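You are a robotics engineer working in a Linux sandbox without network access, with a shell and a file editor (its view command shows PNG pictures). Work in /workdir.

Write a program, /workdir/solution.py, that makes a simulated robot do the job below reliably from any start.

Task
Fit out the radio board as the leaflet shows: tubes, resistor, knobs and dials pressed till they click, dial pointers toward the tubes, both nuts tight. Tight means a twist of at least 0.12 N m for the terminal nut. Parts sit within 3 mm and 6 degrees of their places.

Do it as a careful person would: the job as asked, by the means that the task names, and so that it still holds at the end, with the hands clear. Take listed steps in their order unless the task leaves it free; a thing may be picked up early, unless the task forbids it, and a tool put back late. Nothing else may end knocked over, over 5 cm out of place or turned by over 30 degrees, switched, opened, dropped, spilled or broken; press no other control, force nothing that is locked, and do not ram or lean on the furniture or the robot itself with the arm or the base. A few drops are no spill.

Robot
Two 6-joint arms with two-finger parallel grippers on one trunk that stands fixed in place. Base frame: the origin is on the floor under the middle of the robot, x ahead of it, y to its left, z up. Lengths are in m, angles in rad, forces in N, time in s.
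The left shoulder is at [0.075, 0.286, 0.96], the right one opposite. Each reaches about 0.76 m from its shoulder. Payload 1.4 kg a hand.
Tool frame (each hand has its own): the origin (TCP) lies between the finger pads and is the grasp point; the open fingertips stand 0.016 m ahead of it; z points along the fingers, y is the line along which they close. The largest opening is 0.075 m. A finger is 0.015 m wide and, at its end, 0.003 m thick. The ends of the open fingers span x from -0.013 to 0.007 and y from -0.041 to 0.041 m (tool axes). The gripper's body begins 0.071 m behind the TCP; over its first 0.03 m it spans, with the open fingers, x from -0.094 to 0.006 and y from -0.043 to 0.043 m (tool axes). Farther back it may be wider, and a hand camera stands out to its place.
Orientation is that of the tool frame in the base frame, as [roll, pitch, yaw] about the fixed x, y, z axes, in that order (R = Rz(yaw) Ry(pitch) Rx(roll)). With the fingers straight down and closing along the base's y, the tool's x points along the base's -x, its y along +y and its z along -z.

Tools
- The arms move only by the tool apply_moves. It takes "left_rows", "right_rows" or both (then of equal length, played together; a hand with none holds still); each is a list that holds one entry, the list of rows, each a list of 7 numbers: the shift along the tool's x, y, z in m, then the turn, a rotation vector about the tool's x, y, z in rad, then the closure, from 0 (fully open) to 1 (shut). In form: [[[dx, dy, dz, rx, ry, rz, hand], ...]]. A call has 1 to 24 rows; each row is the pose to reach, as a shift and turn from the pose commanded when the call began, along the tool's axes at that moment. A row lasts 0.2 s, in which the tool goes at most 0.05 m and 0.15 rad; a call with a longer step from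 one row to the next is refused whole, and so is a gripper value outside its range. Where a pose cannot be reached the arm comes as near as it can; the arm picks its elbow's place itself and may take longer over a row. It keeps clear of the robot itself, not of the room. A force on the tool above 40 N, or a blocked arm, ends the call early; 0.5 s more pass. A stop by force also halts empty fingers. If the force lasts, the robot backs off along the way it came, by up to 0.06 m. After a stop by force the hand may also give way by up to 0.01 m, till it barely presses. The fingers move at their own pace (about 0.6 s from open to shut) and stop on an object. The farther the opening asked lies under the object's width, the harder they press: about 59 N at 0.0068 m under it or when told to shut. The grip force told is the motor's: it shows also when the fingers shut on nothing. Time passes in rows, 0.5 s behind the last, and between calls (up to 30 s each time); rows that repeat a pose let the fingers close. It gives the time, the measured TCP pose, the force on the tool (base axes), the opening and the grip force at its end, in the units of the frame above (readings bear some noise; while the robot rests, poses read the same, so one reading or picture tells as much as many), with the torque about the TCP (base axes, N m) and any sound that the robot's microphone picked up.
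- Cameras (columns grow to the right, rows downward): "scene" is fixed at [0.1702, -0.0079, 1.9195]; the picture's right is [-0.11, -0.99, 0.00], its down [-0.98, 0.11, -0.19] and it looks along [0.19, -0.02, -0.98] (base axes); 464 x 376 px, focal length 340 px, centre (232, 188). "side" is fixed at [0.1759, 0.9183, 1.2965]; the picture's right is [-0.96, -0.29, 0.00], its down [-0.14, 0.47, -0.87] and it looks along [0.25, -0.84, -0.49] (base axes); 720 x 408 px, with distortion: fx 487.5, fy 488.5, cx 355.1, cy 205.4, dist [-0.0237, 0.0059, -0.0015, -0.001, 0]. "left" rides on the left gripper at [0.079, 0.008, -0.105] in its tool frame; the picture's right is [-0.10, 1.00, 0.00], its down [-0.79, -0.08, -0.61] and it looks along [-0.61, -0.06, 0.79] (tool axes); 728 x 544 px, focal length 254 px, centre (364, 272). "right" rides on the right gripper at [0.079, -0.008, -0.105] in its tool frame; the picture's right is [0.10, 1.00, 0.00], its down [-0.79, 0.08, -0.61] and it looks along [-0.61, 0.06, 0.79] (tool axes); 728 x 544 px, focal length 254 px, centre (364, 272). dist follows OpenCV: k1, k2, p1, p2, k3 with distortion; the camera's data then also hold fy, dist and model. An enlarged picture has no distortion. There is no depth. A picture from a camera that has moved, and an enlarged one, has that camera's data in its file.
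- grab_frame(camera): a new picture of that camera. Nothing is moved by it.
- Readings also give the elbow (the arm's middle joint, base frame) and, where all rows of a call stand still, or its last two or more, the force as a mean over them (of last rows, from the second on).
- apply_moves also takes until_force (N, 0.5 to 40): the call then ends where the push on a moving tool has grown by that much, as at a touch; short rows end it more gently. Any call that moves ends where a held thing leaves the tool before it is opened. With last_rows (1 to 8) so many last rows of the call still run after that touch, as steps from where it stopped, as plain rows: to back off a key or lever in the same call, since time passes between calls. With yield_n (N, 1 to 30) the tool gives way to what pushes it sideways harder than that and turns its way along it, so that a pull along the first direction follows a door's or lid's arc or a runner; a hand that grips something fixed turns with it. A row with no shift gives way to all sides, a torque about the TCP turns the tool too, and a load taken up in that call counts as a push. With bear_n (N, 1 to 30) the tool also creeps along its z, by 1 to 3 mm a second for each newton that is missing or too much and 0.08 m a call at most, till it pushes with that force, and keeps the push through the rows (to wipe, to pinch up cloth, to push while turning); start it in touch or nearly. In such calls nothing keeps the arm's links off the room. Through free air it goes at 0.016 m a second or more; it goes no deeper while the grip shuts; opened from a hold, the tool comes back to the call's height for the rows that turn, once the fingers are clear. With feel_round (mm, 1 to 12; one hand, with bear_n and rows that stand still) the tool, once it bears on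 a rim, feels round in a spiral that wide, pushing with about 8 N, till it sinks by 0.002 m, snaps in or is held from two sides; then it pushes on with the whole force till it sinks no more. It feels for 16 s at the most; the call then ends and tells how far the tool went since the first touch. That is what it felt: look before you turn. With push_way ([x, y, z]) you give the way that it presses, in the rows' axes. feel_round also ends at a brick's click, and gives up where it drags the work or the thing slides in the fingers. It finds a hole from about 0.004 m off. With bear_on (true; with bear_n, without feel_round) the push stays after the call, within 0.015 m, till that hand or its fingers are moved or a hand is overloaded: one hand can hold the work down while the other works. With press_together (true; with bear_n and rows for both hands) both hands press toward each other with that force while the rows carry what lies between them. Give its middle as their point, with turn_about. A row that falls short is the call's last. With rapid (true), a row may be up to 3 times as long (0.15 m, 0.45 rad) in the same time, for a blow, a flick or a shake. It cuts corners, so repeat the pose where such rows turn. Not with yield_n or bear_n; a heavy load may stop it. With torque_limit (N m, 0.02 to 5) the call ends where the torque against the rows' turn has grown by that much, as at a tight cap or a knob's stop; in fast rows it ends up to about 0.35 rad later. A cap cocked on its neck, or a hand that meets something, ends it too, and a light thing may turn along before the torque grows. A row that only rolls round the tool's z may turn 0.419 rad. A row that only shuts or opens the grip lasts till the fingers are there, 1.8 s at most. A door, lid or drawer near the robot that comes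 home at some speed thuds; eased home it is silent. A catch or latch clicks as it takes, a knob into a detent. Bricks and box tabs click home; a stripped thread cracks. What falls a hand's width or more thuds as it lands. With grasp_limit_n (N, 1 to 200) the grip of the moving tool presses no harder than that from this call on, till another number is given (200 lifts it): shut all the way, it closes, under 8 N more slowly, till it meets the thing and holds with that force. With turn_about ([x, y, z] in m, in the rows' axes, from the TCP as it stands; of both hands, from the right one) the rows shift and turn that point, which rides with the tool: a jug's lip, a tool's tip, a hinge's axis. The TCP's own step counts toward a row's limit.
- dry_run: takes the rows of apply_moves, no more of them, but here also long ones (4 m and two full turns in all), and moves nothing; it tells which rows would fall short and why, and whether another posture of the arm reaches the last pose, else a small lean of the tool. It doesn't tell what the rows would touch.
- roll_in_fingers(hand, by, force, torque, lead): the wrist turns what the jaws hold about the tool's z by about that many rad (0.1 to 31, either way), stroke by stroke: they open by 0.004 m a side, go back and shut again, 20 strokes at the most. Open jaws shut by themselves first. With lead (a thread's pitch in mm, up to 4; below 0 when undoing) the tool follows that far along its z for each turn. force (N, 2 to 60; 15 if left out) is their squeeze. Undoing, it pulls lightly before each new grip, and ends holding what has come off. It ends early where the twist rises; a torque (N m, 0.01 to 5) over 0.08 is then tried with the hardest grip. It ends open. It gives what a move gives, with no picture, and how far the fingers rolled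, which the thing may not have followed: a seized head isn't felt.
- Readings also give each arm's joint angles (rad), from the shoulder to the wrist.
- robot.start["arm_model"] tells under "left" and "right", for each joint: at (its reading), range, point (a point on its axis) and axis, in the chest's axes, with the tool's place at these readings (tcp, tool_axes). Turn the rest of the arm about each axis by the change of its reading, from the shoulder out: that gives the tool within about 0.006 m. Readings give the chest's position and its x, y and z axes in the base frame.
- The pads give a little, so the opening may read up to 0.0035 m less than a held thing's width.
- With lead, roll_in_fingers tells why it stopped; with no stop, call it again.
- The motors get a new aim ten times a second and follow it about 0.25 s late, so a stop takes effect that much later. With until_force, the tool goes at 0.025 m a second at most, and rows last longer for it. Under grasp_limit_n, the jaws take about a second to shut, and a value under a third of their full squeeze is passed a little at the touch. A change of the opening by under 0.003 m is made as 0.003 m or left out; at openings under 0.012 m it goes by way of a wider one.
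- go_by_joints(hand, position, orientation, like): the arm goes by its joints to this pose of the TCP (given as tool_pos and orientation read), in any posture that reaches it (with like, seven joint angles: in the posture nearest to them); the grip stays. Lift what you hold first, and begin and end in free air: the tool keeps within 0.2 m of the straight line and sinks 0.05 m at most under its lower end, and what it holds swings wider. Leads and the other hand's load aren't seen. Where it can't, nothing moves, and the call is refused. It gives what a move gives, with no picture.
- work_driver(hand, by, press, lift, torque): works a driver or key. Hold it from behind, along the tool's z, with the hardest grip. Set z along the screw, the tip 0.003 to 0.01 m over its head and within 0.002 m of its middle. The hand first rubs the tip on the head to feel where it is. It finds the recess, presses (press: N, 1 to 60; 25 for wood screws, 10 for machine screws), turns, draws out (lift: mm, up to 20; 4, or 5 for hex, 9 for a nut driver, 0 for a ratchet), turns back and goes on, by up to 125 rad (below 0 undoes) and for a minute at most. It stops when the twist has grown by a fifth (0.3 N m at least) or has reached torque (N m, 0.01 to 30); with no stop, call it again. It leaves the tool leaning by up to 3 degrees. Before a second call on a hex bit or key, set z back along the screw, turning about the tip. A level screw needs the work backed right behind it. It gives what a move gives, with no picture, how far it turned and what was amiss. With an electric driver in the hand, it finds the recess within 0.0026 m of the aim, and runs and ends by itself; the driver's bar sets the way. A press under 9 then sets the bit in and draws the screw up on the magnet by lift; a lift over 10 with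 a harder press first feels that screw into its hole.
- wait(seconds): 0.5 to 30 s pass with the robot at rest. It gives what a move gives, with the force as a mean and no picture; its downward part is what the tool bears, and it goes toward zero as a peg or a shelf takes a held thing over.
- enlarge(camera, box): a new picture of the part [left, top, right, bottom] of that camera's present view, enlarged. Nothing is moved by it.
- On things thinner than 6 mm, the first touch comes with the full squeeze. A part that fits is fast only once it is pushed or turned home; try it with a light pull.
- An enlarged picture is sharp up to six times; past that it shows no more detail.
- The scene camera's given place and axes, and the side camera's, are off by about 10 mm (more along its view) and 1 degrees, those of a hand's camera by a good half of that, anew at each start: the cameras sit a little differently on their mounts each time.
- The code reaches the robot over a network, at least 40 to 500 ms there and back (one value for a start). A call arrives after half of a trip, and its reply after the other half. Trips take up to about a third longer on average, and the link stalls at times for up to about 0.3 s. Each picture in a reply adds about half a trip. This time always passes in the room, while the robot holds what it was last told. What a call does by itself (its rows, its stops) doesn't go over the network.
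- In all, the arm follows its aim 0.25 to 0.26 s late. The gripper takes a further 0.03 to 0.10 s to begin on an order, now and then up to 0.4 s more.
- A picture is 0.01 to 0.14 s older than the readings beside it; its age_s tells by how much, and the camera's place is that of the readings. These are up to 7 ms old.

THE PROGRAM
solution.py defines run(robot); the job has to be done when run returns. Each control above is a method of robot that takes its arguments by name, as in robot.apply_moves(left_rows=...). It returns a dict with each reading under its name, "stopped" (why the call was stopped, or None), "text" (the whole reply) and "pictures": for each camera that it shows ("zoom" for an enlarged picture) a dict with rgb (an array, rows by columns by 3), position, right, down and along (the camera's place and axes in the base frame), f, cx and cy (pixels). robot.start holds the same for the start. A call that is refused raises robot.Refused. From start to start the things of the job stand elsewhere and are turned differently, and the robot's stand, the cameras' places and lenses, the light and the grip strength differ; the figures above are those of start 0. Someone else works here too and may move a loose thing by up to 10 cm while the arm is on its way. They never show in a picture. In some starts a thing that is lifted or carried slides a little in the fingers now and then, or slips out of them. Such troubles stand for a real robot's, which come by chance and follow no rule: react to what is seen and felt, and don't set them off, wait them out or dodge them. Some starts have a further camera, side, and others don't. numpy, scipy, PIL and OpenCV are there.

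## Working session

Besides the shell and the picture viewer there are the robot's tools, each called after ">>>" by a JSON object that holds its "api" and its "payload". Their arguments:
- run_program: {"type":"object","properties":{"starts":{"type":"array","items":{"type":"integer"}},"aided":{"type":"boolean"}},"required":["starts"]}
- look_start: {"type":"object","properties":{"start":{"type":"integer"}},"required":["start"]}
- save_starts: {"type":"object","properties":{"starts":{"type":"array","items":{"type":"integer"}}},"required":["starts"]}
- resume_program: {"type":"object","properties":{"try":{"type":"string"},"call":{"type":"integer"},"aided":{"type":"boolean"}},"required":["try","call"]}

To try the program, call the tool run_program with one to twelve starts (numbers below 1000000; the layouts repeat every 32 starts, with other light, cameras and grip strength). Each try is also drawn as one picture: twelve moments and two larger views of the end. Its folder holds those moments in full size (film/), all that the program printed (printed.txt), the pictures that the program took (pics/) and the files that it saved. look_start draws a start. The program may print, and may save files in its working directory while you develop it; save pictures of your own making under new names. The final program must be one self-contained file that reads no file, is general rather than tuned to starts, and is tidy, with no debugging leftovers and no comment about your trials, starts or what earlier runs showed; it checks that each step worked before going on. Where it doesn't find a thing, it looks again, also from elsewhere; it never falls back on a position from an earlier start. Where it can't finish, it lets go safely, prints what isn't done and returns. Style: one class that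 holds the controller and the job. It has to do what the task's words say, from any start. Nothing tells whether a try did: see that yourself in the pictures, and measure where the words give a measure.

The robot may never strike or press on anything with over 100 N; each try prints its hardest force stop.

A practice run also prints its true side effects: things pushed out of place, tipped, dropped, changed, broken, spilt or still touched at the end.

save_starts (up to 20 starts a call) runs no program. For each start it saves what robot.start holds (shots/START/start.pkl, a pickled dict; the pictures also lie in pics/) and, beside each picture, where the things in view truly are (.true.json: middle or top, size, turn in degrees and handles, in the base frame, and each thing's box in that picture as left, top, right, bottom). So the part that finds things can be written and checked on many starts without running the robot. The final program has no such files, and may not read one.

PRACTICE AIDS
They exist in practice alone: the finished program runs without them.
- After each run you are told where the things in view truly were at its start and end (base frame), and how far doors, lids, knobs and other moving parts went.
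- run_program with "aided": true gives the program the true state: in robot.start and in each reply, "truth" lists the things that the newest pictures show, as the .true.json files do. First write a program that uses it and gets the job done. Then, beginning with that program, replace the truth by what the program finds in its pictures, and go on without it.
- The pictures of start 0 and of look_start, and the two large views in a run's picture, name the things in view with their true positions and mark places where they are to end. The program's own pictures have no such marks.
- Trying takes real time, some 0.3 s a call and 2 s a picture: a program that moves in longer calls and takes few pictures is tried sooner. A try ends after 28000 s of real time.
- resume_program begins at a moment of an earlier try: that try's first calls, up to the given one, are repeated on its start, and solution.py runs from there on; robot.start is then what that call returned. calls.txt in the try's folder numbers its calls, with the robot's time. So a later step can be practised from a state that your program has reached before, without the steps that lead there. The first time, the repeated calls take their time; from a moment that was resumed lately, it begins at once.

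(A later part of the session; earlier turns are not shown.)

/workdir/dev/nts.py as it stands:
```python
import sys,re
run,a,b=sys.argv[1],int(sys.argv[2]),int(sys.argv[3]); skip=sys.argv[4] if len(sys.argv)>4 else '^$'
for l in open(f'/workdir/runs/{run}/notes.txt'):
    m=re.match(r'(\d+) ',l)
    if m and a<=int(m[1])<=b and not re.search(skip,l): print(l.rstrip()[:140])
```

```bash
cd /workdir && cat src/a_head.py && cat src/b_model.py
```

```text
"""Fit out the breadboard radio in the order of its leaflet.

Both arms calibrate themselves on the board's markings, find the loose parts
with the hand cameras and fit them one by one under visual control.
Poses are 4x4 matrices in the base frame and may come in batches.
"""
from contextlib import suppress
from types import SimpleNamespace

import cv2
import numpy as np
from scipy.optimize import least_squares
from scipy.spatial.transform import Rotation

MM = 1e-3
DEG = np.pi / 180
X, Y, Z = 0, 1, 2


def turn(axis, angle):
    """Pose turned about one coordinate axis."""
    angle = np.asarray(angle, float)
    pose = np.tile(np.eye(4), angle.shape + (1, 1))
    i, j = (axis + 1) % 3, (axis + 2) % 3
    pose[..., i, i] = pose[..., j, j] = np.cos(angle)
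    pose[..., j, i] = np.sin(angle)
    pose[..., i, j] = -np.sin(angle)
    return pose


def shift(x=0.0, y=0.0, z=0.0):
    """Pose moved along the coordinate axes."""
    offset = np.stack(np.broadcast_arrays(x, y, z), -1)
    pose = np.tile(np.eye(4), offset.shape[:-1] + (1, 1))
    pose[..., :3, 3] = offset
    return pose


def invert(pose):
    inverse = np.array(pose)
    inverse[..., :3, :3] = np.swapaxes(pose[..., :3, :3], -1, -2)
    inverse[..., :3, 3:] = -inverse[..., :3, :3] @ pose[..., :3, 3:]
    return inverse


def to_pose(step):
    """Pose from a shift followed by a rotation vector."""
    step = np.asarray(step, float)
    pose = shift(step[..., 0], step[..., 1], step[..., 2])
    pose[..., :3, :3] = Rotation.from_rotvec(step[..., 3:]).as_matrix()
    return pose


def to_step(pose):
    return np.concatenate([pose[..., :3, 3], Rotation.from_matrix(pose[..., :3, :3]).as_rotvec()], -1)


def carry(pose, points):
    """Points of a frame, seen from the frame that the pose is given in."""
    return points @ np.swapaxes(pose[..., :3, :3], -1, -2) + pose[..., None, :3, 3]


def length(vectors):
    return np.linalg.norm(vectors, axis=-1)


def unit(vectors):
    return vectors / (length(vectors)[..., None] + 1e-12)


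def grid(*axes):
    """All combinations of the given values, as one flat array for each axis."""
    return [values.ravel() for values in np.meshgrid(*axes, indexing="ij")]


def wrap(angle, period=2 * np.pi):
    return (angle + period / 2) % period - period / 2


def first_of(entry):
    return entry[0]


def is_upright(pose):
    return pose[2, 2] > 0.7


def heading_of(pose):
    return np.arctan2(pose[1, 0], pose[0, 0])


def pointing(heading, lean, roll=0.0):
    """Tool orientation: fingers down, leaning toward a heading, camera behind them."""
    return turn(Z, heading) @ turn(Y, np.pi - np.asarray(lean)) @ turn(Z, roll)


# The robot. Each joint is given by its axis and its offset from the joint before.
SIDE = {"left": 1, "right": -1}
OTHER = {"left": "right", "right": "left"}
JOINTS = ((Z, shift()), (Y, shift(0.02)), (Y, shift(z=0.264)),
          (Y, shift(-0.06, 0, 0.245)), (X, shift(z=0.074)), (Z, shift()))
FLANGE = shift(0.044, 0, 0.1663)
LOWEST = np.array([-2.5, -1.5, 0.36, -1.51, -1.51, -2.03])
HIGHEST = np.array([2.5, 2.0, 2.95, 1.51, 1.51, 2.03])
STIFFNESS = np.array([80.0, 80.0, 80.0, 10.0, 10.0, 10.0])
FRICTION_LAG = np.array([0.15, 0.4, 0.3, 0.25, 0.2, 0.2]) * DEG
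JOINT_STEP = np.array([0.14, 0.14, 0.16, 0.25, 0.25, 0.3])
RUN_UP = np.array([0.7, 1.2, 1.0, 1.6, 1.6, 1.6]) * DEG
MASSES = ((1, 1.47, (0, 0, 0.132)), (2, 0.98, (-0.03, 0, 0.122)), (3, 0.47, (0, 0, 0.037)),
          (4, 0.4, (0, 0, 0.03)), (5, 0.7, (0.009, 0, 0.086)))
MOUNT = {"left": to_pose([0.0794, 0.0077, -0.1045, -0.4964, -0.5473, 1.6020]),
         "right": to_pose([0.0791, -0.0077, -0.1040, -0.5332, -0.4845, 1.4156])}
OPENING = 0.075
FINGERTIP = (0, 0, 11 * MM)
FREE = (0, 0, 0)
PARKED = np.array([0, -0.29, 2.0, 1.44, 0, 0])
# Spread of an arm's errors: joint offsets, sag, foot pose and camera mount.
ARM_SPREAD = np.r_[0.01, 0.02, 0.02, 0.05, 0.05, 0.05, 1e-6, 0.001, 0.002, 0.006, 0.015, 1e-6,
                   [0.004] * 3, 0.015, 0.02, 0.002, [0.005] * 3, [0.008] * 3]
# Corners (x, z, thickness) of a finger and (x, y, z) of the gripper's body.
FINGER = np.array([(6, 16, 3), (-7, 16, 3), (6, -10, 8), (6, -45, 21), (6, -62, 21),
                   (-67, -36, 12), (-100, -52, 21), (-100, -62, 21)]) * MM
BODY = np.array(grid((-96, 7), (-46, 46), (-60, -90))).T * MM


def outward(hand, x, y):
    """Heading from an arm's foot to a place."""
    return np.arctan2(y - 0.3 * SIDE[hand], x - 0.06)


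def chain(angles):
    """Frames of the six joints and of the tool, seen from the arm's foot."""
    frames = [np.eye(4)]
    for k, (axis, offset) in enumerate(JOINTS):
        frames.append(frames[-1] @ offset @ turn(axis, angles[..., k]))
    return frames[1:] + [frames[-1] @ FLANGE]


def solve_chain(pose):
    """Joint angles, elbow up, for a tool pose seen from the arm's foot; NaN out of reach."""
    wrist = pose @ invert(FLANGE)
    swing = np.arctan2(wrist[..., 1, 3], wrist[..., 0, 3])
    wrist = turn(Z, -swing) @ wrist
    pitch = np.arctan2(wrist[..., 0, 2], wrist[..., 2, 2]) % (2 * np.pi)
    out = wrist[..., 0, 3] - 0.02 - 0.074 * np.sin(pitch)
    up = wrist[..., 2, 3] - 0.074 * np.cos(pitch)
    upper, fore = 0.264, np.hypot(0.06, 0.245)
    cosine = (out ** 2 + up ** 2 - upper ** 2 - fore ** 2) / (2 * upper * fore)
    bend = np.where(abs(cosine) < 1, np.arccos(np.clip(cosine, -1, 1)), np.nan)
    shoulder = np.arctan2(out, up) - np.arctan2(fore * np.sin(bend), upper + fore * cosine)
    elbow = bend + np.arctan2(0.06, 0.245)
    return np.stack([swing, shoulder, elbow, pitch - shoulder - elbow, -np.arcsin(np.clip(wrist[..., 1, 2], -1, 1)),
                     np.arctan2(wrist[..., 1, 0], wrist[..., 1, 1])], -1)


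def joint_torques(frames, point, force, joints=6):
    """Torques that a force at a point puts on the first joints."""
    torques = np.zeros(point.shape[:-1] + (6,))
    for k in range(joints):
        moment = np.cross(point - frames[k][..., :3, 3], force)
        torques[..., k] = (moment * frames[k][..., :3, JOINTS[k][0]]).sum(-1)
    return torques


def weight_torques(angles):
    frames = chain(angles)
    return sum(joint_torques(frames, (frames[k] @ np.r_[centre, 1])[..., :3], (0, 0, -9.81 * mass), k + 1)
               for k, mass, centre in MASSES)


def finger_corners(width):
    """Corners of both fingers in the tool frame."""
    x, z, thickness = np.vstack([FINGER, FINGER * (1, 1, 0)]).T
    return [np.c_[x, side * (width / 2 + thickness), z] for side in (-1, 1)]


# Colours are square roots of RGB. Shiny surfaces take any colour, so they have none.
BLACK, WHITE, CREAM = (0.25, 0.25, 0.25), (0.95, 0.92, 0.88), (0.9, 0.85, 0.72)
MAHOGANY = (0.55, 0.42, 0.38)
BRASS, AMBER, COPPER, YELLOW = (0.72, 0.58, 0.3), (0.82, 0.56, 0.25), (0.75, 0.45, 0.28), (0.95, 0.8, 0.3)
GREEN, RED, BLUE = (0.42, 0.65, 0.42), (0.8, 0.38, 0.36), (0.42, 0.52, 0.78)
SHINY = (np.nan,) * 3


def turned(*outline):
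    """Solid of revolution from nodes (radius mm, height mm, colour up to the next node)."""
    outline = outline if outline[0][1] == outline[1][1] else ((0, *outline[0][1:]), *outline)
    nodes = np.array([node[:2] for node in outline]) * MM
    return SimpleNamespace(nodes=nodes, colours=np.array([node[2] for node in outline[:-1]]),
                           radius=nodes[:, 0].max(), height=nodes[:, 1].max())


def outer_radius(solid, heights):
    rising = solid.nodes[:solid.nodes[:, 1].argmax() + 1]
    return np.interp(heights, rising[:, 1], rising[:, 0], left=0, right=0)


def is_hidden(solid, points, eye):
    sight = points[:, None] + unit(eye - points)[:, None] * np.geomspace(0.002, 0.08, 14)[:, None]
    return (length(sight[..., :2]) < outer_radius(solid, sight[..., 2]) - 0.3 * MM).any(1)


def solid_edges(solid, eye, backdrop, spacing=2 * MM):
    """Visible edges of a turned solid as rows of point, tangent and contrast (right minus left)."""
    nodes, colours = solid.nodes, solid.colours
    slopes = np.diff(nodes, axis=0)
    normals = unit(slopes[:, ::-1] * (1, -1))
    distance, bearing = np.hypot(eye[0], eye[1]), np.arctan2(eye[1], eye[0])
    rows = [np.zeros((0, 9))]
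    for k in range(1, len(slopes)):
        radius, height = nodes[k]
        angle = np.linspace(0, 2 * np.pi, max(8, int(2 * np.pi * radius / spacing)), endpoint=False)
        below, above = normals[k - 1:k + 1] @ [distance * np.cos(angle - bearing) - radius,
                                               np.full_like(angle, eye[2] - height)] > 0
        convex = slopes[k - 1, 0] * slopes[k, 1] > slopes[k - 1, 1] * slopes[k, 0]
        painted = not np.array_equal(colours[k - 1], colours[k], equal_nan=True)
        contrast = np.where(below[:, None], colours[k - 1], backdrop) - np.where(above[:, None], colours[k], backdrop)
        tangent = np.c_[-np.sin(angle), np.cos(angle), 0 * angle]
        ring = np.c_[radius * np.cos(angle), radius * np.sin(angle), height + 0 * angle, tangent, contrast]
        rows.append(ring[(below & above & painted) | ((below != above) & convex)])
    for k in np.flatnonzero(normals[:, 0] > 0.1):
        cosine = normals[k] @ (nodes[k] - (0, eye[2])) / (normals[k, 0] * distance + 1e-12)
        count = round(length(slopes[k]) / spacing)
        if abs(cosine) < 1 and count:
            radius, height = (nodes[k] + (np.arange(count)[:, None] + 0.5) / count * slopes[k]).T
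            for side in (-1, 1):
                angle = bearing + side * np.arccos(cosine)
                out = np.array([np.cos(angle), np.sin(angle)])
                shared = np.r_[side * unit(np.r_[slopes[k, 0] * out, slopes[k, 1]]), backdrop - colours[k]]
                rows.append(np.c_[radius[:, None] * out, height, np.tile(shared, (count, 1))])
    edges = np.vstack(rows)
    return edges[~is_hidden(solid, edges[:, :3], eye)]


def outline_edges(corners, contrast, count=3):
    """Edges of a flat mark whose corners (mm) run counter-clockwise; contrast is outside minus inside."""
    corners = np.array(corners, float) * MM
    sides = np.roll(corners, -1, 0) - corners
    return np.array([np.r_[corner + side * share, unit(side), contrast] for corner, side in zip(corners, sides)
                     for share in np.linspace(0, 1, count + 2)[1:-1] if length(side) > 2 * MM])


def carry_edges(pose, edges):
    return np.c_[carry(pose, edges[:, :3]), edges[:, 3:6] @ pose[:3, :3].T, edges[:, 6:]]


# The board. Its frame lies in the middle of its top, x along it, y toward the tubes.
TABLE = 0.74
BOARD_TOP = 0.0243
SOCKETS = [(x, 64) for x in (-140, -70, 0, 70, 140)]
COIL_PLACES = [(-105, 0), (0, 0), (105, 0)]
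SHAFTS = [(-113, -70), (113, -70), (-50, -62), (50, -62)]
POSTS = [(-168, -4), (-168, -66)]
CLIPS = (159.7, -35.8)
SOCKET = turned((22.8, 0, BLACK), (22.8, 3.3, BLACK), (21.6, 4.5, BLACK), (18.7, 4.5, SHINY), (18.7, 19.7, CREAM),
                (15.3, 19.7, BLACK), (15.3, 4, BLACK))
SHAFT = turned((8.3, 0, SHINY), (8.3, 2.6, WHITE), (7.8, 3.3, WHITE), (3, 3.3, BRASS), (3, 12.9, BRASS), (1.7, 14.4, BRASS),
               (0, 14.4, BRASS))
POST = turned((8.9, 0, BLACK), (8.9, 6.5, BLACK), (8, 7.5, BLACK), (2.8, 7.5, BRASS), (2.8, 17, BRASS), (1.9, 18.6, BRASS),
              (0, 18.6, BRASS))
COIL_BASE = {colour: turned((20.7, 0, CREAM), (20.8, 7.5, CREAM), (19.2, 9.7, CREAM), (18.2, 9.7, colour),
                            (13.5, 9.7, CREAM), (0, 9.7, CREAM)) for colour in (GREEN, RED, BLUE)}
PIN_HOLE = turned((4, 9.7, CREAM), (2.5, 9.7, BLACK), (0, 9.7, BLACK))
FIXTURES = ([(SOCKET, x, y) for x, y in SOCKETS] + [(SHAFT, x, y) for x, y in SHAFTS] + [(POST, x, y) for x, y in POSTS]
            + [(COIL_BASE[colour], x, y) for colour, (x, y) in zip((GREEN, RED, BLUE), COIL_PLACES)]
            + [(PIN_HOLE, x + pin, y) for x, y in COIL_PLACES for pin in (-8, 8)])
PRINT = np.subtract(MAHOGANY, WHITE)
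POINTER_MARK = outline_edges([(0, 24.2, 0), (4, 32.8, 0), (-4, 32.8, 0)], PRINT)
TICK_MARK = outline_edges([(0.4, 26.5, 0), (0.4, 30, 0), (-0.4, 30, 0), (-0.4, 26.5, 0)], PRINT, 1)
MARKS = np.vstack([carry_edges(shift(x * MM, -62 * MM) @ turn(Z, 15 * DEG * k), TICK_MARK if k else POINTER_MARK)
                   for x in (-50, 50) for k in range(-5, 6)])


def board_edges(eye):
    return np.vstack([MARKS] + [carry_edges(shift(x * MM, y * MM), solid_edges(
        solid, eye - (x * MM, y * MM, 0), MAHOGANY, 4 * MM)) for solid, x, y in FIXTURES])


def to_view(picture):
    """A picture's colours, its camera as told and a mask of the pixels that may be used."""
    pose = shift(*picture["position"])
    pose[:3, :3] = Rotation.from_matrix(np.array([picture[key] for key in ("right", "down", "along")]).T).as_matrix()
    clear = np.zeros(picture["rgb"].shape[:2], np.uint8)
    clear[3:-3, 3:-3] = 255
    return SimpleNamespace(pose=pose, focal=picture["f"], centre=np.array([picture["cx"], picture["cy"]]), clear=clear,
                           image=np.sqrt(picture["rgb"].astype(np.float32) / 255 + 0.01), smoothed={})


def project(view, points):
    """Picture coordinates of points; those behind the camera land far outside."""
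    local = (points - view.pose[:3, 3]) @ view.pose[:3, :3]
    return local[..., :2] / np.maximum(local[..., 2:], 1e-4) * view.focal + view.centre - 0.5


def eye_in(view, pose):
    return (invert(pose) @ view.pose[:, 3])[:3]


def sample(image, pixels):
    pixels = np.clip(pixels, -9, 9999).astype(np.float32)
    return cv2.remap(image, pixels[..., 0], pixels[..., 1], cv2.INTER_LINEAR)


def blur(image, sigma):
    return cv2.GaussianBlur(image, (0, 0), sigma)


def blurred(view, sigma):
    """The view's image, smoothed by about so many pixels."""
    level = round(2 * np.log2(max(sigma, 0.7)))
    if level not in view.smoothed:
        view.smoothed[level] = blur(view.image, 2 ** (level / 2))
    return view.smoothed[level]


def hide(view, points):
    """Mark what the hull of these points covers in the view as not to be used."""
    if ((points - view.pose[:3, 3]) @ view.pose[:3, 2]).min() > 0.005:
        hull = cv2.convexHull(np.clip(project(view, points), -2e4, 2e4).astype(np.int32))
        cv2.fillConvexPoly(view.clear, hull, 0)
        cv2.polylines(view.clear, [hull], True, 0, int(view.focal / 40))


def find_edges(view, edges, pose, reach):
    """Look across each edge for steps in colour; rows of gradient, noise, three offsets and their strengths."""
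    rays = edges[:, :3] - eye_in(view, pose)
    across = unit(np.cross(rays, edges[:, 3:6]))
    middle = project(view, carry(pose, edges[:, :3]))
    stride = (project(view, carry(pose, edges[:, :3] + across * 1e-4)) - middle) * 1e4
    usable = sample(view.clear, middle[None])[0] == 255 if len(edges) else np.zeros(0, bool)
    if not usable.any():
        return np.zeros((0, 13))
    edges, across, middle, stride = edges[usable], across[usable], middle[usable], stride[usable]
    pixel = 1 / length(stride)
    reach = np.maximum(reach, 1.5 * pixel)
    step = np.maximum(reach / 12, 0.5 * pixel)
    offsets = step[:, None] * np.arange(-18, 19)
    profile = sample(blurred(view, np.median(step / pixel)), middle[:, None] + offsets[..., None] * stride[:, None])
< truncated lines 339-481 >
...:
            near = near[abs(columns[axis, near] - centre[axis]) < reach[axis]]
        if len(near):
            x, y, z = abs(inverse[:3, :3] @ columns[:, near] + inverse[:3, 3:]) - half[:, None]
            side = np.hypot(np.maximum(x, 0), np.maximum(y, 0)) + np.minimum(np.maximum(x, y), 0) - radius
            outside = np.hypot(np.maximum(side, 0), np.maximum(z, 0))
            nearest[near] = np.minimum(nearest[near], outside + np.minimum(np.maximum(side, z), 0))
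    return nearest.reshape(points.shape[:-1])


# Balls that cover a finger (x, z, radius) and the rest of the hand (x, y, z, radius).
FINGER_BALLS = np.array([
    (4.5, 14.5, 1.6), (-5.5, 14.5, 1.6), (4, 8, 2.2), (-12, 7, 2.2), (3, 0, 3), (-7, 0, 3), (-19, 0, 3), (2, -9, 4),
    (-12, -11, 4), (-28, -9, 4), (1, -20, 5.5), (-19, -23, 6), (-38, -19, 5), (-1, -33, 8), (-30, -36, 8),
    (-52, -31, 6), (-4, -51, 11), (-25, -52, 11), (-48, -50, 11), (-70, -48, 10), (-91, -55, 10)]) * MM
HAND_BALLS = np.array(
    [(x, y, -75, 18) for x in (-80, -44, -8) for y in (-32, 0, 32)] + [(-44, 0, z, 34) for z in (-105, -135, -166)]
    + [(-84, 0, -100, 18), (0, 0, -113, 12), (28, 0, -114, 12), (56, 0, -115, 14), (88, 0, -117, 23)]) * MM
LINK_BALLS = {3: np.array([(0, 0, 0, 42), (-55, 0, 74, 38), (-55, 0, 35, 32)]) * MM,
              2: np.array([(-60, 0, 185, 34), (-60, 0, 125, 34)]) * MM}


def hand_balls(width):
    x, z, radius = FINGER_BALLS.T
    return np.vstack([np.c_[x, side * (width / 2 + radius), z, radius] for side in (-1, 1)] + [HAND_BALLS])


def place_block(pose, item):
    return item[0] @ invert(pose), item[1], item[2]


def peg(x, y, radius, top, bottom=0):
    return block(shift(x * MM, y * MM), 0, 0, bottom * MM, top * MM, radius * MM)


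CLIP_BLOCKS = [block(shift((CLIPS[0] + x) * MM, (CLIPS[1] + y) * MM), 2.9 * MM, half * MM, 0, top * MM)
               for x in (-17, 17) for y, half, top in ((-6.8, 1.4, 13.2), (6.8, 1.4, 13.2), (0, 8, 7.5))]
BOARD_BLOCKS = ([block(shift(), 0.19, 0.1, -BOARD_TOP, 0)] + CLIP_BLOCKS
                + [peg(x, y, 20, 20) for x, y in SOCKETS] + [peg(x, y, 21.5, 10) for x, y in COIL_PLACES]
                + [peg(x, y, 3, 14.5) for x, y in SHAFTS] + [peg(x, y, 3, 18.6) for x, y in POSTS]
                + [peg(x, y, 9, 7.5) for x, y in POSTS])


# The parts. Their frames lie in the middle of their feet, z along their axes.
def kind(name, solid, bands, grip, looks, rests, tilts, extras=(), marks=np.zeros((0, 9)), period=0.0):
    """A kind of part, covered by bands and held by its grip band; each is radius, bottom and top in mm.

    Rests are the poses in which it is laid out. Tilts (degrees) are all at which it stays on a level top,
    each with how far off it may be let go. Extras are further solids with their x in mm.
    The period is the turn after which it looks the same.
    """
    balls = [(0, 0, height, radius) for radius, bottom, top in bands for height in
             np.linspace(bottom + min(radius, top - bottom) / 2, top - min(radius, top - bottom) / 2, 3)]
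    return SimpleNamespace(name=name, solid=solid, extras=extras, marks=marks, period=period, grip=np.array(grip) * MM,
                           looks=looks, rests=rests, tilts=np.array(list(tilts.items())) * DEG,
                           blocks=[peg(0, 0, radius, top, bottom) for radius, bottom, top in bands],
                           balls=np.array(balls) * MM, height=bands[-1][2] * MM, radius=max(bands)[0] * MM)


def lying(middle, radius, tilt=90):
    """Rest pose of a part on its side, this far along its axis over the origin."""
    return shift(z=radius * MM) @ turn(Y, tilt * DEG) @ shift(z=-middle * MM)


def laid(kind_of_part, tilt):
    """Pose of a part that touches a level top at this tilt, with its middle over the origin."""
    tilt = np.asarray(tilt, float)
    radius, height = np.vstack([kind_of_part.solid.nodes] + [solid.nodes + (abs(x) * MM, 0)
                                                             for solid, x in kind_of_part.extras]).T
    lowest = (height * np.cos(tilt)[..., None] - radius * abs(np.sin(tilt))[..., None]).min(-1)
    return shift(-kind_of_part.height / 2 * np.sin(tilt), 0, -lowest) @ turn(Y, tilt)


UPRIGHT, IN_RACK, ANY_GREY = shift(), shift(z=5 * MM), "dark grey pale"


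def tube(name, colour, tints):
    return kind(name, turned((14.3, 0, BLACK), (15, 0.8, BLACK), (15, 25, BLACK), (14.2, 25, colour), (19.1, 55, colour),
                             (19.1, 71, colour), (12.5, 84.5, colour), (6, 88.7, colour), (0, 90, colour)),
                [(15, 0, 30), (19.2, 30, 90)], (19.1, 55, 71),
                [(8, "dark grey"), (18, "dark grey"), (40, tints), (58, tints), (76, tints)],
                [lying(45, 18.2, 86), UPRIGHT, IN_RACK], {86: 0, 0: 0})


def coil(name, colour):
    return kind(name, turned((14.6, 9, BLACK), (14.6, 15.2, colour), (15, 15.8, colour), (15, 48.4, colour),
                             (14.6, 48.9, BLACK), (14.6, 54.6, BLACK), (13.2, 56, BLACK), (11.6, 56, colour), (0, 56, colour)),
                [(10, 0, 9), (15, 9, 56)], (15, 20, 54), [(along, name.split()[0]) for along in (23, 32, 41)],
                [UPRIGHT, lying(32, 15)], {90: 0, 0: 0, 180: 0}, [(PIN, -8), (PIN, 8)], period=np.pi)


PIN = turned((1, 0, SHINY), (2, 1.8, SHINY), (2, 9, SHINY))
DIAL_MARKS = np.vstack([
    outline_edges([(0, 13, 24.3), (-4.7, -7.2, 24.3), (4.7, -7.2, 24.3)], np.subtract(BLACK, WHITE), 10),
    outline_edges([(0.6, 16, 6.8), (0.6, 23, 3.4), (-0.6, 23, 3.4), (-0.6, 16, 6.8)], np.subtract(BLACK, WHITE))])
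# The kinds that are easiest to tell come first.
KINDS = {k.name: k for k in (
    coil("green coil", GREEN), coil("red coil", RED), coil("blue coil", BLUE), tube("amber tube", AMBER, "amber"),
    kind("can", turned((0, 0, BLACK), (22.5, 0, COPPER), (24.5, 0, COPPER), (24.3, 63.5, COPPER), (23.7, 65.3, COPPER),
                       (22, 66, COPPER), (0, 66, COPPER)), [(24.5, 0, 66)], (24.5, 15, 63),
         [(8, "copper"), (30, "copper amber"), (60, "copper amber pale grey")], [UPRIGHT], {0: 15, 90: 15, 180: 0}),
    kind("dial", turned((24, 0, BLACK), (24, 2.5, BLACK), (14.7, 7, BLACK), (14.7, 21.5, BLACK), (14, 23.3, BLACK),
                        (12.2, 24, BLACK), (0, 24, BLACK)), [(24, 0, 4), (19, 0, 6), (14.7, 6, 24)], (15, 8, 22),
         [(9, "dark grey")], [UPRIGHT], {0: 48, 116: 12, 180: 0}, marks=DIAL_MARKS, period=2 * np.pi),
    tube("silvered tube", SHINY, ANY_GREY),
    kind("knob", turned((0, 0, BLACK), (3.2, 0, CREAM), (12.45, 0, CREAM), (12.4, 17, CREAM), (11.4, 18.8, CREAM),
                        (9.7, 19.5, CREAM), (0, 19.5, CREAM)), [(12.5, 0, 19.5)], (12.5, 2, 17.5),
         [(9, "pale grey"), (17, "pale grey")], [UPRIGHT], {0: 32, 90: 22, 180: 0}),
    kind("nut", turned((0, 0, BLACK), (3.3, 0, BRASS), (7.8, 0, BRASS), (7.8, 4.5, BRASS), (11.3, 4.5, BRASS),
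                       (11.3, 12, BRASS), (10.6, 13, BRASS), (3.3, 13, BLACK), (0, 13, BLACK)), [(11.5, 0, 13)],
         (11.4, 4.5, 13), [(9, "yellow amber pale grey")], [UPRIGHT], {0: 25, 90: 20, 180: 0}),
    kind("resistor", turned((5, 0, SHINY), (5, 7.2, YELLOW), (5, 36.8, SHINY), (5, 44, SHINY), (0, 44, SHINY)),
         [(5, 0, 44)], (5, 10, 34), [(3, ANY_GREY), (12, "yellow"), (22, "yellow"), (32, "yellow"), (41, ANY_GREY)],
         [lying(22, 5)], {90: 0}))}


def telling_edges(kind_of_part, eye):
    """Visible edges that tell how a part is spun about its axis."""
    edges = np.vstack([kind_of_part.marks] + [carry_edges(shift(x * MM), solid_edges(
        solid, eye - (x * MM, 0, 0), np.array(SHINY), 0.75 * MM)) for solid, x in kind_of_part.extras])
    return edges[~is_hidden(kind_of_part.solid, edges[:, :3], eye)]


def part_edges(kind_of_part, eye):
    return np.vstack([solid_edges(kind_of_part.solid, eye, np.array(SHINY), 1.5 * MM), telling_edges(kind_of_part, eye)])


def find_spin(view, kind_of_part, pose):
    """By how much the spin at which a part's pins or marks show best beats any other, and the pose so spun."""
    spins = np.arange(-kind_of_part.period / 2, kind_of_part.period / 2, 3 * DEG)
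    scores = np.zeros(len(spins))
    for k, spun in enumerate(pose @ turn(Z, spins)):
        found = find_edges(view, telling_edges(kind_of_part, eye_in(view, spun)), spun, 0.6 * MM)
        near = np.exp(-0.5 * (found[:, 7:10] / (2 * found[:, 6:7])) ** 2)
        scores[k] = ((found[:, 10:] * near).max(1) - 0.2).sum()
    best = scores.argmax()
    apart = abs(wrap(spins - spins[best], kind_of_part.period)) > 25 * DEG
    return scores[best] - max(scores[apart].max(), 0), pose @ turn(Z, spins[best])


# The flat face of a finger: rows (a, b, c) of a x + b z < c.
PAD = np.array([(1, 0, 5 * MM), (0, 1, 15 * MM), (0, -1, 8 * MM), (-1, 0, 12 * MM), (-0.65, 0.76, 15.5 * MM)])


def to_grasps(kind_of_part, values):
    """Tool poses in a part's frame that close across its axis, and how much of its grip band lies on the pads.

    Values run from 0 to 1: the height in the band, the heading, the lean and the place on the pad.
    """
    _, bottom, top = kind_of_part.grip
    height, heading, lean, x, z = np.moveaxis(values, -1, 0)
    grasps = (shift(z=bottom + height * (top - bottom)) @ pointing(2 * np.pi * heading, 5.4 * lean - 2.7)
              @ shift((6 - 10 * x) * MM, 0, (4 - 18 * z) * MM))
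    band = carry(invert(grasps), np.linspace((0, 0, bottom), (0, 0, top), 24))
    return grasps, (band[..., ::2] @ PAD[:, :2].T < PAD[:, 2]).all(-1).mean(-1) * (top - bottom)


def to_touches(kind_of_part, pose, headings, leans, rolls):
    """Tool poses that lay a flat side of the shut fingertips on a part's far edge, and the way that side faces."""
    tools = pointing(headings, leans, rolls)
    across = np.c_[np.cos(rolls), -np.sin(rolls), 0 * rolls]
    facing = (tools[:, :3, :3] @ unit(across + abs(across[:, 1:2]) * (0, 0, 0.19))[..., None])[..., 0]
    radius, height = np.repeat(kind_of_part.solid.nodes, 36, 0).T
    angle = np.arange(len(radius)) * 10 * DEG
    surface = carry(pose, np.c_[radius * np.cos(angle), radius * np.sin(angle), height])
    depth = facing @ surface.T
    weights = np.exp((depth.min(1, keepdims=True) - depth) / (0.2 * MM))
    spots = (tools[:, :3, :3] @ (across * (6 * MM, 4 * MM, 0) + FINGERTIP)[..., None])[..., 0]
    tools[:, :3, 3] = weights @ surface / weights.sum(1, keepdims=True) - spots
    return tools, facing


def jaws(kind_of_part, gap):
    """Opening that leaves this gap on each side of a part."""
    return min(2 * (kind_of_part.grip[0] + gap), OPENING)


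def corners_of(kind_of_part, pose, margin=0.0):
    reach = kind_of_part.radius + margin
    return carry(pose, np.array(grid((-reach, reach), (-reach, reach), (-margin, kind_of_part.height + margin))).T)


def middle_of(kind_of_part, pose):
    return (pose @ (0, 0, kind_of_part.height / 2, 1))[..., :3]


def blocks_of(kind_of_part, pose):
    return [place_block(pose, item) for item in kind_of_part.blocks]


def square_round(point, half):
    return point + np.array(grid((-half, half), (-half, half), (0,))).T


def fit_part(view, kind_of_part, pose, information, reaches, slack=0.0):
    fit = fit_edges([view], lambda eye: part_edges(kind_of_part, eye), pose, information, reaches, slack)
    fit.pose = settle_spin(kind_of_part, fit.pose, pose)
    return fit


def reframe(information, pose):
    """Information about moves in an outer frame, restated for moves of a frame at this pose in it."""
    rotation = pose[:3, :3]
    change = np.block([[rotation, np.cross(pose[:3, 3], rotation.T).T], [np.zeros((3, 3)), rotation]])
    return change.T @ information @ change


def resting(kind_of_part, pose, across, up, tilt, yaw):
    """Prior for a part on a level top, from spreads (mm, degrees) about its middle in the room's axes."""
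    return reframe(certainty(across, across, up, tilt, tilt, yaw), shift(*-middle_of(kind_of_part, pose)) @ pose)


def block_points(item):
    """Points whose hull is a round obstacle."""
    inverse, half, radius = item
    angle, z = grid(np.arange(12) * np.pi / 6, (-half[2], half[2]))
    return carry(invert(inverse), np.c_[radius * np.cos(angle), radius * np.sin(angle), z])


def settle_spin(kind_of_part, pose, like):
    """The same pose, with a round part spun about its axis to be most like another."""
    return pose if kind_of_part.period else pose @ turn(Z, -heading_of(invert(like) @ pose))


def place(name, x, y, z, entry, snaps=False, unguided=None, above=0, pose=shift()):
    """Where a part belongs (mm); it meets its mount so much higher, and may have to start from farther above.

    Most mounts guide their part once it has entered. An unguided part is lowered by sight to the given height.
    """
    return SimpleNamespace(kind=KINDS[name], seat=shift(x * MM, y * MM, z * MM) @ pose, entry=entry * MM, snaps=snaps,
                           guided=unguided is None, lowered=(entry - 2 if unguided is None else unguided) * MM,
                           headroom=(max(entry, above) + 12) * MM)


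ON_ITS_SIDE = turn(Y, np.pi / 2) @ shift(z=-KINDS["resistor"].height / 2)
PLACES = ([place("silvered tube", *SOCKETS[k], 5.7, 14, snaps=True) for k in (0, 1, 2, 4)]
          + [place("amber tube", *SOCKETS[3], 5.7, 14, snaps=True)]
          + [place(colour + " coil", *spot, 1.2, 8.7) for colour, spot in zip(("green", "red", "blue"), COIL_PLACES)]
          + [place("can", *COIL_PLACES[k], 0, 9.7, unguided=-1, above=57) for k in (0, 2)]
          + [place("resistor", *CLIPS, 12.5, 5, snaps=True, unguided=3, pose=ON_ITS_SIDE)]
          + [place("nut", *spot, 13.2, 5.4) for spot in POSTS]
          + [place(name, *spot, 3.8, 10.6, snaps=True) for name, spot in zip(("knob", "knob", "dial", "dial"), SHAFTS)])
THREAD, PITCH, NOTCHES = 6 * MM, 1 * MM, 48
TWIST, AMPLE_TWIST = 0.12, 0.2
GAP, BACK_OFF, HOVER, LIFT = 6 * MM, 45 * MM, 6 * MM, 30 * MM
# Pushes that follow each other until a part clicks; those from the sides free one that jams.
PUSHES = ((0, 0, -13), (0, 0, -19), (0, 0, -25), (4, 0, -25), (0, 4, -25), (-4, 0, -25), (0, -4, -25), (0, 0, -31))
TRUNK = [block(shift(-0.1, 0), 0.26, 0.5, 0, 0.885)] + [block(shift(0.06, y), 0, 0, 0, 1.03, 0.056) for y in (-0.3, 0.3)]
# Tool places (x, y to the arm's side, heading, lean) that overlook the table, and the part of the picture to take.
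OUTLOOKS = ((0.28, 0.14, -0.3, 0), (0.45, 0.06, -0.45, 0.4), (0.53, 0.26, -0.1, 0.42), (0.48, 0.32, 0.7, 0.3),
            (0.45, 0.3, 0, 0.15), (0.33, 0.33, 0.9, 0.05), (0.3, 0.3, 0.1, -0.1))
WIDE = (110, 0, 618, 380)


def centred(grasp):
    """The grasp once the fingers have drawn the part's axis into the plane between them."""
    held = invert(grasp)
    axis, foot = held[:3, 2], held[:3, 3]
    level = unit(axis * (1, 0, 1))
    middle = foot - axis * (foot @ axis)
    return invert(shift(*middle * (1, 0, 1)) @ to_pose(np.r_[0, 0, 0, np.cross(axis, level)]) @ shift(*-middle) @ held)
```

```bash
cd /workdir && python dev/nts.py 031_start71 940 997 'board|held'; cat tmp/t3.py; python tmp/t3.py 031_start71 983 990 | cut -c1-600; echo; python dev/nts.py 031_start81 480 520 'board|held'; python tmp/t3.py 031_start81 505 510 | cut -c1-600
```

```text
941   see 0.88 0.00 [2.3 1.3 -1.3] [0.0 -0.0 0.0]
943   see 0.88 0.00 [1.6 1.3 -0.6] [2.2 0.0 -1.5]
945   see 0.89 0.00 [0.2 0.6 -0.9] [2.8 -0.3 -1.4]
946 gripped 28.80
948 destination 0.87
948 insert lean 43 to -40 cam 43 tilt -0
953  align [1.6 0.8 -3.7] [2.6 -1.2 -0.1]
955  align [-0.2 0.2 0.7] [-0.2 -0.1 0.0]
958  probe [-2.0 0.9 10.8] (0.10 0.40 5.50) (None None)
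961  align [-1.9 1.1 0.3] [-0.1 -0.1 3.4]
963  align [1.2 -1.0 -1.2] [0.2 0.2 0.2]
965  align [-0.3 0.6 1.1] [-0.3 0.1 2.4]
967  align [0.3 0.3 0.4] [-0.0 -0.1 2.6]
969  align [0.5 -0.9 -1.0] [0.1 0.0 1.1]
971  align [-0.2 -0.5 0.5] [0.2 -0.2 0.4]
974  probe [0.2 -0.3 1.3] (0.60 -2.00 0.50) (None None)
976  press (0 0 -13) None (0.60 -3.60 12.20) None
978  press (0 0 -19) None (-0.30 -5.40 9.90) None
980  press (0 0 -25) None (1.10 -0.80 8.70) None
982  press (4 0 -25) snap (-2.50 2.00 23.70) None
985 !! dial: the arm falls short
987 !! dial: the arm falls short
989 !! dial: the arm falls short
991 !! dial: the arm falls short
993 !! Drawing back: the arm falls short
995 !! Drawing back: the arm falls short
997 !! Drawing back: the arm falls short
997 !! Not done: dial, dial
exec(open('/workdir/dev/lib2.py').read())
run,a,b=sys.argv[1],int(sys.argv[2]),int(sys.argv[3]); D=loadlog(run)
for e in D['log']:
    if a<=e['n']<=b and e['name'] not in('enlarge','grab_frame'):
        t=e['reply']['text']; 
        print(e['n'],e['name'],[k for k in e['kw']], '|', [l for l in t.split('\n') if not any(l.startswith(p) for p in ('left_','right_','chest','time_s'))])
983 apply_moves ['right_rows'] | ["right joints allow a turn about the tool's z of: [0.175, -3.84]", 'stops so far: 5']
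984 apply_moves ['right_rows'] | ["right joints allow a turn about the tool's z of: [0.175, -3.84]", 'stops so far: 5']
985 apply_moves ['right_rows'] | ["right hand out of reach, approached as far as the arm can: row 5 (row 5: the arm would meet the robot's body; short by 0.007 m and 0.0 rad)", "right joints allow a turn about the tool's z of: [0.175, 0.0]", 'stops so far: 5']
986 go_by_joints ['hand', 'position', 'orientation'] | ['stops so far: 5']
987 apply_moves ['right_rows'] | ["right hand out of reach, approached as far as the arm can: row 1 (row 1: the arm would meet the robot's body; short by 0.01 m and 0.017 rad)", "right joints allow a turn about the tool's z of: [0.175, 0.0]", 'stops so far: 5']
989 apply_moves ['right_rows'] | ["right hand out of reach, approached as far as the arm can: row 1 (row 1: the arm would meet the robot's body; short by 0.012 m and 0.017 rad)", "right joints allow a turn about the tool's z of: [0.175, 0.0]", 'stops so far: 5']
990 go_by_joints ['hand', 'position', 'orientation'] | ['stops so far: 5']

480 examine right (0.75) 6.23 [0.7 1.9 0.9]
480 plan l:(0 99.00) r:(511 0.02) direct (0.83 right)
480 grasp right lean 34 to -44 cam 34 tilt 0
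483   see 0.89 45.00 [-1.8 -1.0 -3.1] [0.0 0.0 0.0]
485   see 0.78 15.00 [-3.2 2.0 -2.1] [0.0 1.2 0.0]
487   see 0.80 0.00 [-0.6 -2.6 -1.3] [0.0 2.2 0.0]
489   see 0.80 0.00 [0.6 -0.0 -1.0] [-0.3 0.6 -0.8]
490 gripped 28.80
494 pins [4.0 -1.7 -1.9 -0.1 -0.8 -0.0] 0.65 24.70 -0.00
494 destination 0.49
494 insert lean 34 to -0 cam 34 tilt 0
498  align [2.7 -1.8 -4.8] [-1.1 -0.2 -0.4]
500  align [1.3 -0.3 -1.8] [0.3 -0.2 0.1]
502  align [0.0 -0.6 -1.3] [0.3 -0.3 -0.3]
505  probe [0.4 -2.1 1.0] (1.70 3.00 2.80) (None None)
509 !! green coil: the arm falls short
512 watch ()
512 arrivals ([365.0 117.5 740.0] [355.0 65.0 740.0] [705.0 -670.0 740.0])
519 identify [365.0 117.5 740.0] 0.50 ([370.9 137.1 804.9] 152.66)
506 apply_moves ['right_rows'] | ["right joints allow a turn about the tool's z of: [0.873, -3.142]", 'stops so far: 1']
507 apply_moves ['right_rows'] | ["right joints allow a turn about the tool's z of: [0.873, -3.142]", 'stops so far: 1']
508 apply_moves ['right_rows'] | ["right joints allow a turn about the tool's z of: [0.873, -3.142]", 'stops so far: 1']
509 apply_moves ['right_rows'] | ['right hand out of reach, approached as far as the arm can: row 6 (row 6: the arm would meet the other arm; short by 0.009 m and 0.0 rad)', "right joints allow a turn about the tool's z of: [0.873, 0.0]", 'stops so far: 1']
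510 go_by_joints ['hand', 'position', 'orientation'] | ['stops so far: 1']
```

```bash
cd /workdir && python dev/nts.py 031_start72 965 1060 ; python dev/nts.py 031_start79 505 545
```

```text
965 watch ()
965 == 14 (knob) t 1629.30
967 examine right (0.98) inf [1.6 -0.1 -0.0]
967 plan l:(0 99.00) r:(1103 1.07) direct (1.30 right)
967 grasp right lean 42 to -84 cam 42 tilt 0
970   see 0.94 45.00 [-4.1 1.6 -0.2] [0.0 0.0 0.0]
972   see 0.93 15.00 [-2.0 0.2 0.5] [0.0 1.2 0.0]
974   see 0.87 0.00 [-1.8 0.8 -0.5] [0.0 1.6 0.0]
976   see 0.86 0.00 [-0.3 -1.3 0.4] [-0.8 2.1 -0.4]
977 gripped 23.80
979   held [-0.0 -0.8 0.7 0.0 -0.0 0.0] (0.86 0.86) 0
979 destination 0.25
979 insert lean 42 to -6 cam 42 tilt -0
983   held [-0.1 -0.2 0.9 -0.1 -0.0 -0.0] (0.94 0.94) 0
983   board [0.3 -1.2 -0.7 0.1 -0.3 0.1] 0.68 95.64
983  align [0.7 -2.2 -2.8] [-0.5 0.1 0.0]
985   held [-0.1 -0.1 1.0 -0.1 -0.0 -0.0] (0.94 0.93) 0
985   board [0.1 -0.8 -0.7 0.1 -0.2 0.1] 0.69 98.57
985  align [-0.5 -0.1 1.8] [0.2 -0.0 0.0]
988   held [-0.1 -0.1 0.9 -0.0 -0.1 -0.0] (0.92 0.92) 0
988   board [0.7 -1.2 -1.2 0.1 -0.3 0.2] 0.68 90.13
988  probe [0.0 -0.2 4.1] (2.40 2.10 1.50) (None None)
990  press (0 0 -13) None (-1.00 -0.90 13.40) None
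991  press (0 0 -19) snap (-2.50 -3.40 20.50) None
994 cpu 140.69
996 watch ()
996 == 15 (dial) t 1668.20
998 examine right (0.94) 16.80 [0.5 0.1 -0.6]
998 plan l:(0 99.00) r:(246 3.96) direct (3.99 right)
998 grasp right lean 48 to 60 cam 48 tilt 0
1002   see 0.87 45.00 [-1.2 -2.2 -0.3] [0.0 0.0 0.0]
1004   see 0.82 15.00 [-1.0 -1.4 1.1] [0.0 -0.8 0.0]
1006   see 0.82 0.00 [2.5 1.7 3.7] [0.0 -0.7 0.0]
1008   see 0.85 0.00 [-5.6 -3.1 -0.2] [1.0 0.7 0.8]
1010   see 0.47 0.00 [-21.8 -6.1 -12.4] [-1.0 0.3 0.2]
1010 !! dial: the way leads out of reach
1014   board [2.2 -1.3 0.3 0.2 -0.0 -0.2] 0.72 158.97
1014 seated [1.5 1.3 2.0 -0.4 0.3 0.6] 0.85
1016   board [0.6 -0.2 0.0 0.0 0.1 -0.2] 0.71 151.70
1016 seated [-0.8 0.2 -2.2 0.8 -0.4 0.0] 0.88
1018   board [2.8 -0.5 0.6 0.1 -0.2 -0.4] 0.69 40.19
1018 seated [0.1 -0.1 -1.9 0.7 0.4 -0.0] 0.84
1020 watch ()
1020 arrivals ([722.5 -555.0 740.0] [307.5 385.0 740.0] [715.0 335.0 740.0])
1020 identify [722.5 -555.0 740.0] 0 False
1027 identify [307.5 385.0 740.0] 0.24 ([282.7 383.4 756.9] 115.85)
1033 identify [715.0 335.0 740.0] 0.15 ([720.6 323.3 757.4] 116.01)
1041 identify [657.3 -69.3 740.0] 0.74 ([655.2 -69.2 753.6] 0.12)
1044 examine right (0.89) 17.35 [2.0 2.1 -1.6]
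1046 examine right (0.25) inf [0.4 -6.8 -0.0]
1048 watch ()
1048 arrivals ([487.5 -280.0 740.0] [527.5 357.5 740.0] [685.0 -320.0 740.0])
1054 identify [487.5 -280.0 740.0] 0.53 ([473.3 -271.9 751.6] 93.77)
1060 identify [473.3 -271.9 751.6] 0.54 ([477.6 -272.8 744.1] 136.09)
505   see 0.83 0.00 [1.2 -0.1 0.5] [2.7 2.7 0.1]
506 gripped 47.50
508   held [-0.2 -0.3 0.5 0.2 -0.0 0.0] (0.79 0.79) 0
508 destination 0.14
508 insert lean 35 to -4 cam 35 tilt 0
511   held [-0.1 -0.6 0.5 0.1 0.0 -0.0] (0.84 0.84) 0
511   board [-0.5 -0.6 0.3 0.6 -0.2 -0.0] 0.75 95.11
511  align [-3.3 -0.8 -5.1] [1.5 -0.7 0.0]
513   held [-0.2 -0.6 0.4 0.1 0.2 -0.0] (0.80 0.80) 0
513   board [-0.4 -0.7 0.1 0.6 -0.1 0.0] 0.74 98.65
513  align [0.9 -0.7 0.2] [0.0 0.1 -0.0]
516   held [-0.2 -0.5 0.6 0.2 -0.0 0.0] (0.86 0.86) 0
516   board [-0.6 -0.7 0.4 0.4 -0.2 -0.1] 0.71 90.69
516  align [0.3 -1.8 0.9] [-0.3 0.1 0.0]
518   held [-0.2 -0.5 0.6 0.2 -0.0 0.0] (0.86 0.87) 0
518   board [-0.6 -0.5 0.5 0.4 -0.2 -0.1] 0.72 92.18
518  align [-0.3 -0.0 -0.7] [0.1 0.0 -0.0]
520   held [-0.1 -0.5 0.6 0.3 -0.1 0.0] (0.84 0.84) 0
520   board [-0.4 -0.7 0.4 0.2 -0.3 -0.0] 0.68 87.48
520  probe [-0.8 0.5 0.0] (-1.00 0.10 0.70) (None None)
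524   board [0.3 -0.5 0.5 0.4 -0.2 -0.1] 0.68 99.11
524 seated [-0.7 0.9 -1.6 0.0 -0.0 0.0] 0.83
524 cpu 101.21
526 watch ()
526 == 10 (resistor) t 858.90
528 examine right (0.83 0.83) inf [1.5 -4.0 0.1]
528 plan l:(0 99.00) r:(1 2.88) direct (inf left)
528 detour (6.16 right) 2.12
528 grasp right lean 34 to -66 cam 34 tilt 1
531   see 0.79 45.00 [-6.9 -4.0 -1.8] [0.0 0.0 0.0]
533   see 0.82 45.00 [-5.1 -0.9 -3.3] [0.0 -1.8 0.0]
535   see 0.84 15.00 [-4.7 0.6 -2.7] [0.0 -2.7 0.0]
537   see 0.79 0.00 [-4.0 0.2 2.3] [0.0 -2.4 0.0]
539   see 0.80 0.00 [-3.7 0.1 1.9] [-2.8 -2.2 1.7]
541   see 0.79 0.00 [-3.5 -0.0 1.7] [-5.1 -2.0 2.9]
543 gripped 8.70
545   held [-2.3 0.3 0.2 0.5 -0.4 0.0] (0.67 0.57) 0
545 destination inf
545 !! resistor: there is no room to put it down
545 destination inf
545 !! resistor: there is no room to put it down
545 destination inf
545 !! resistor: there is no room to put it down
545 destination inf
545 !! resistor: there is no room to put it down
545 destination inf
545 !! Drawing back: there is no room to put it down
545 destination inf
545 !! Drawing back: there is no room to put it down
545 destination inf
545 !! Drawing back: there is no room to put it down
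545 !! Not done: resistor, nut, nut, knob, knob, dial, dial
```

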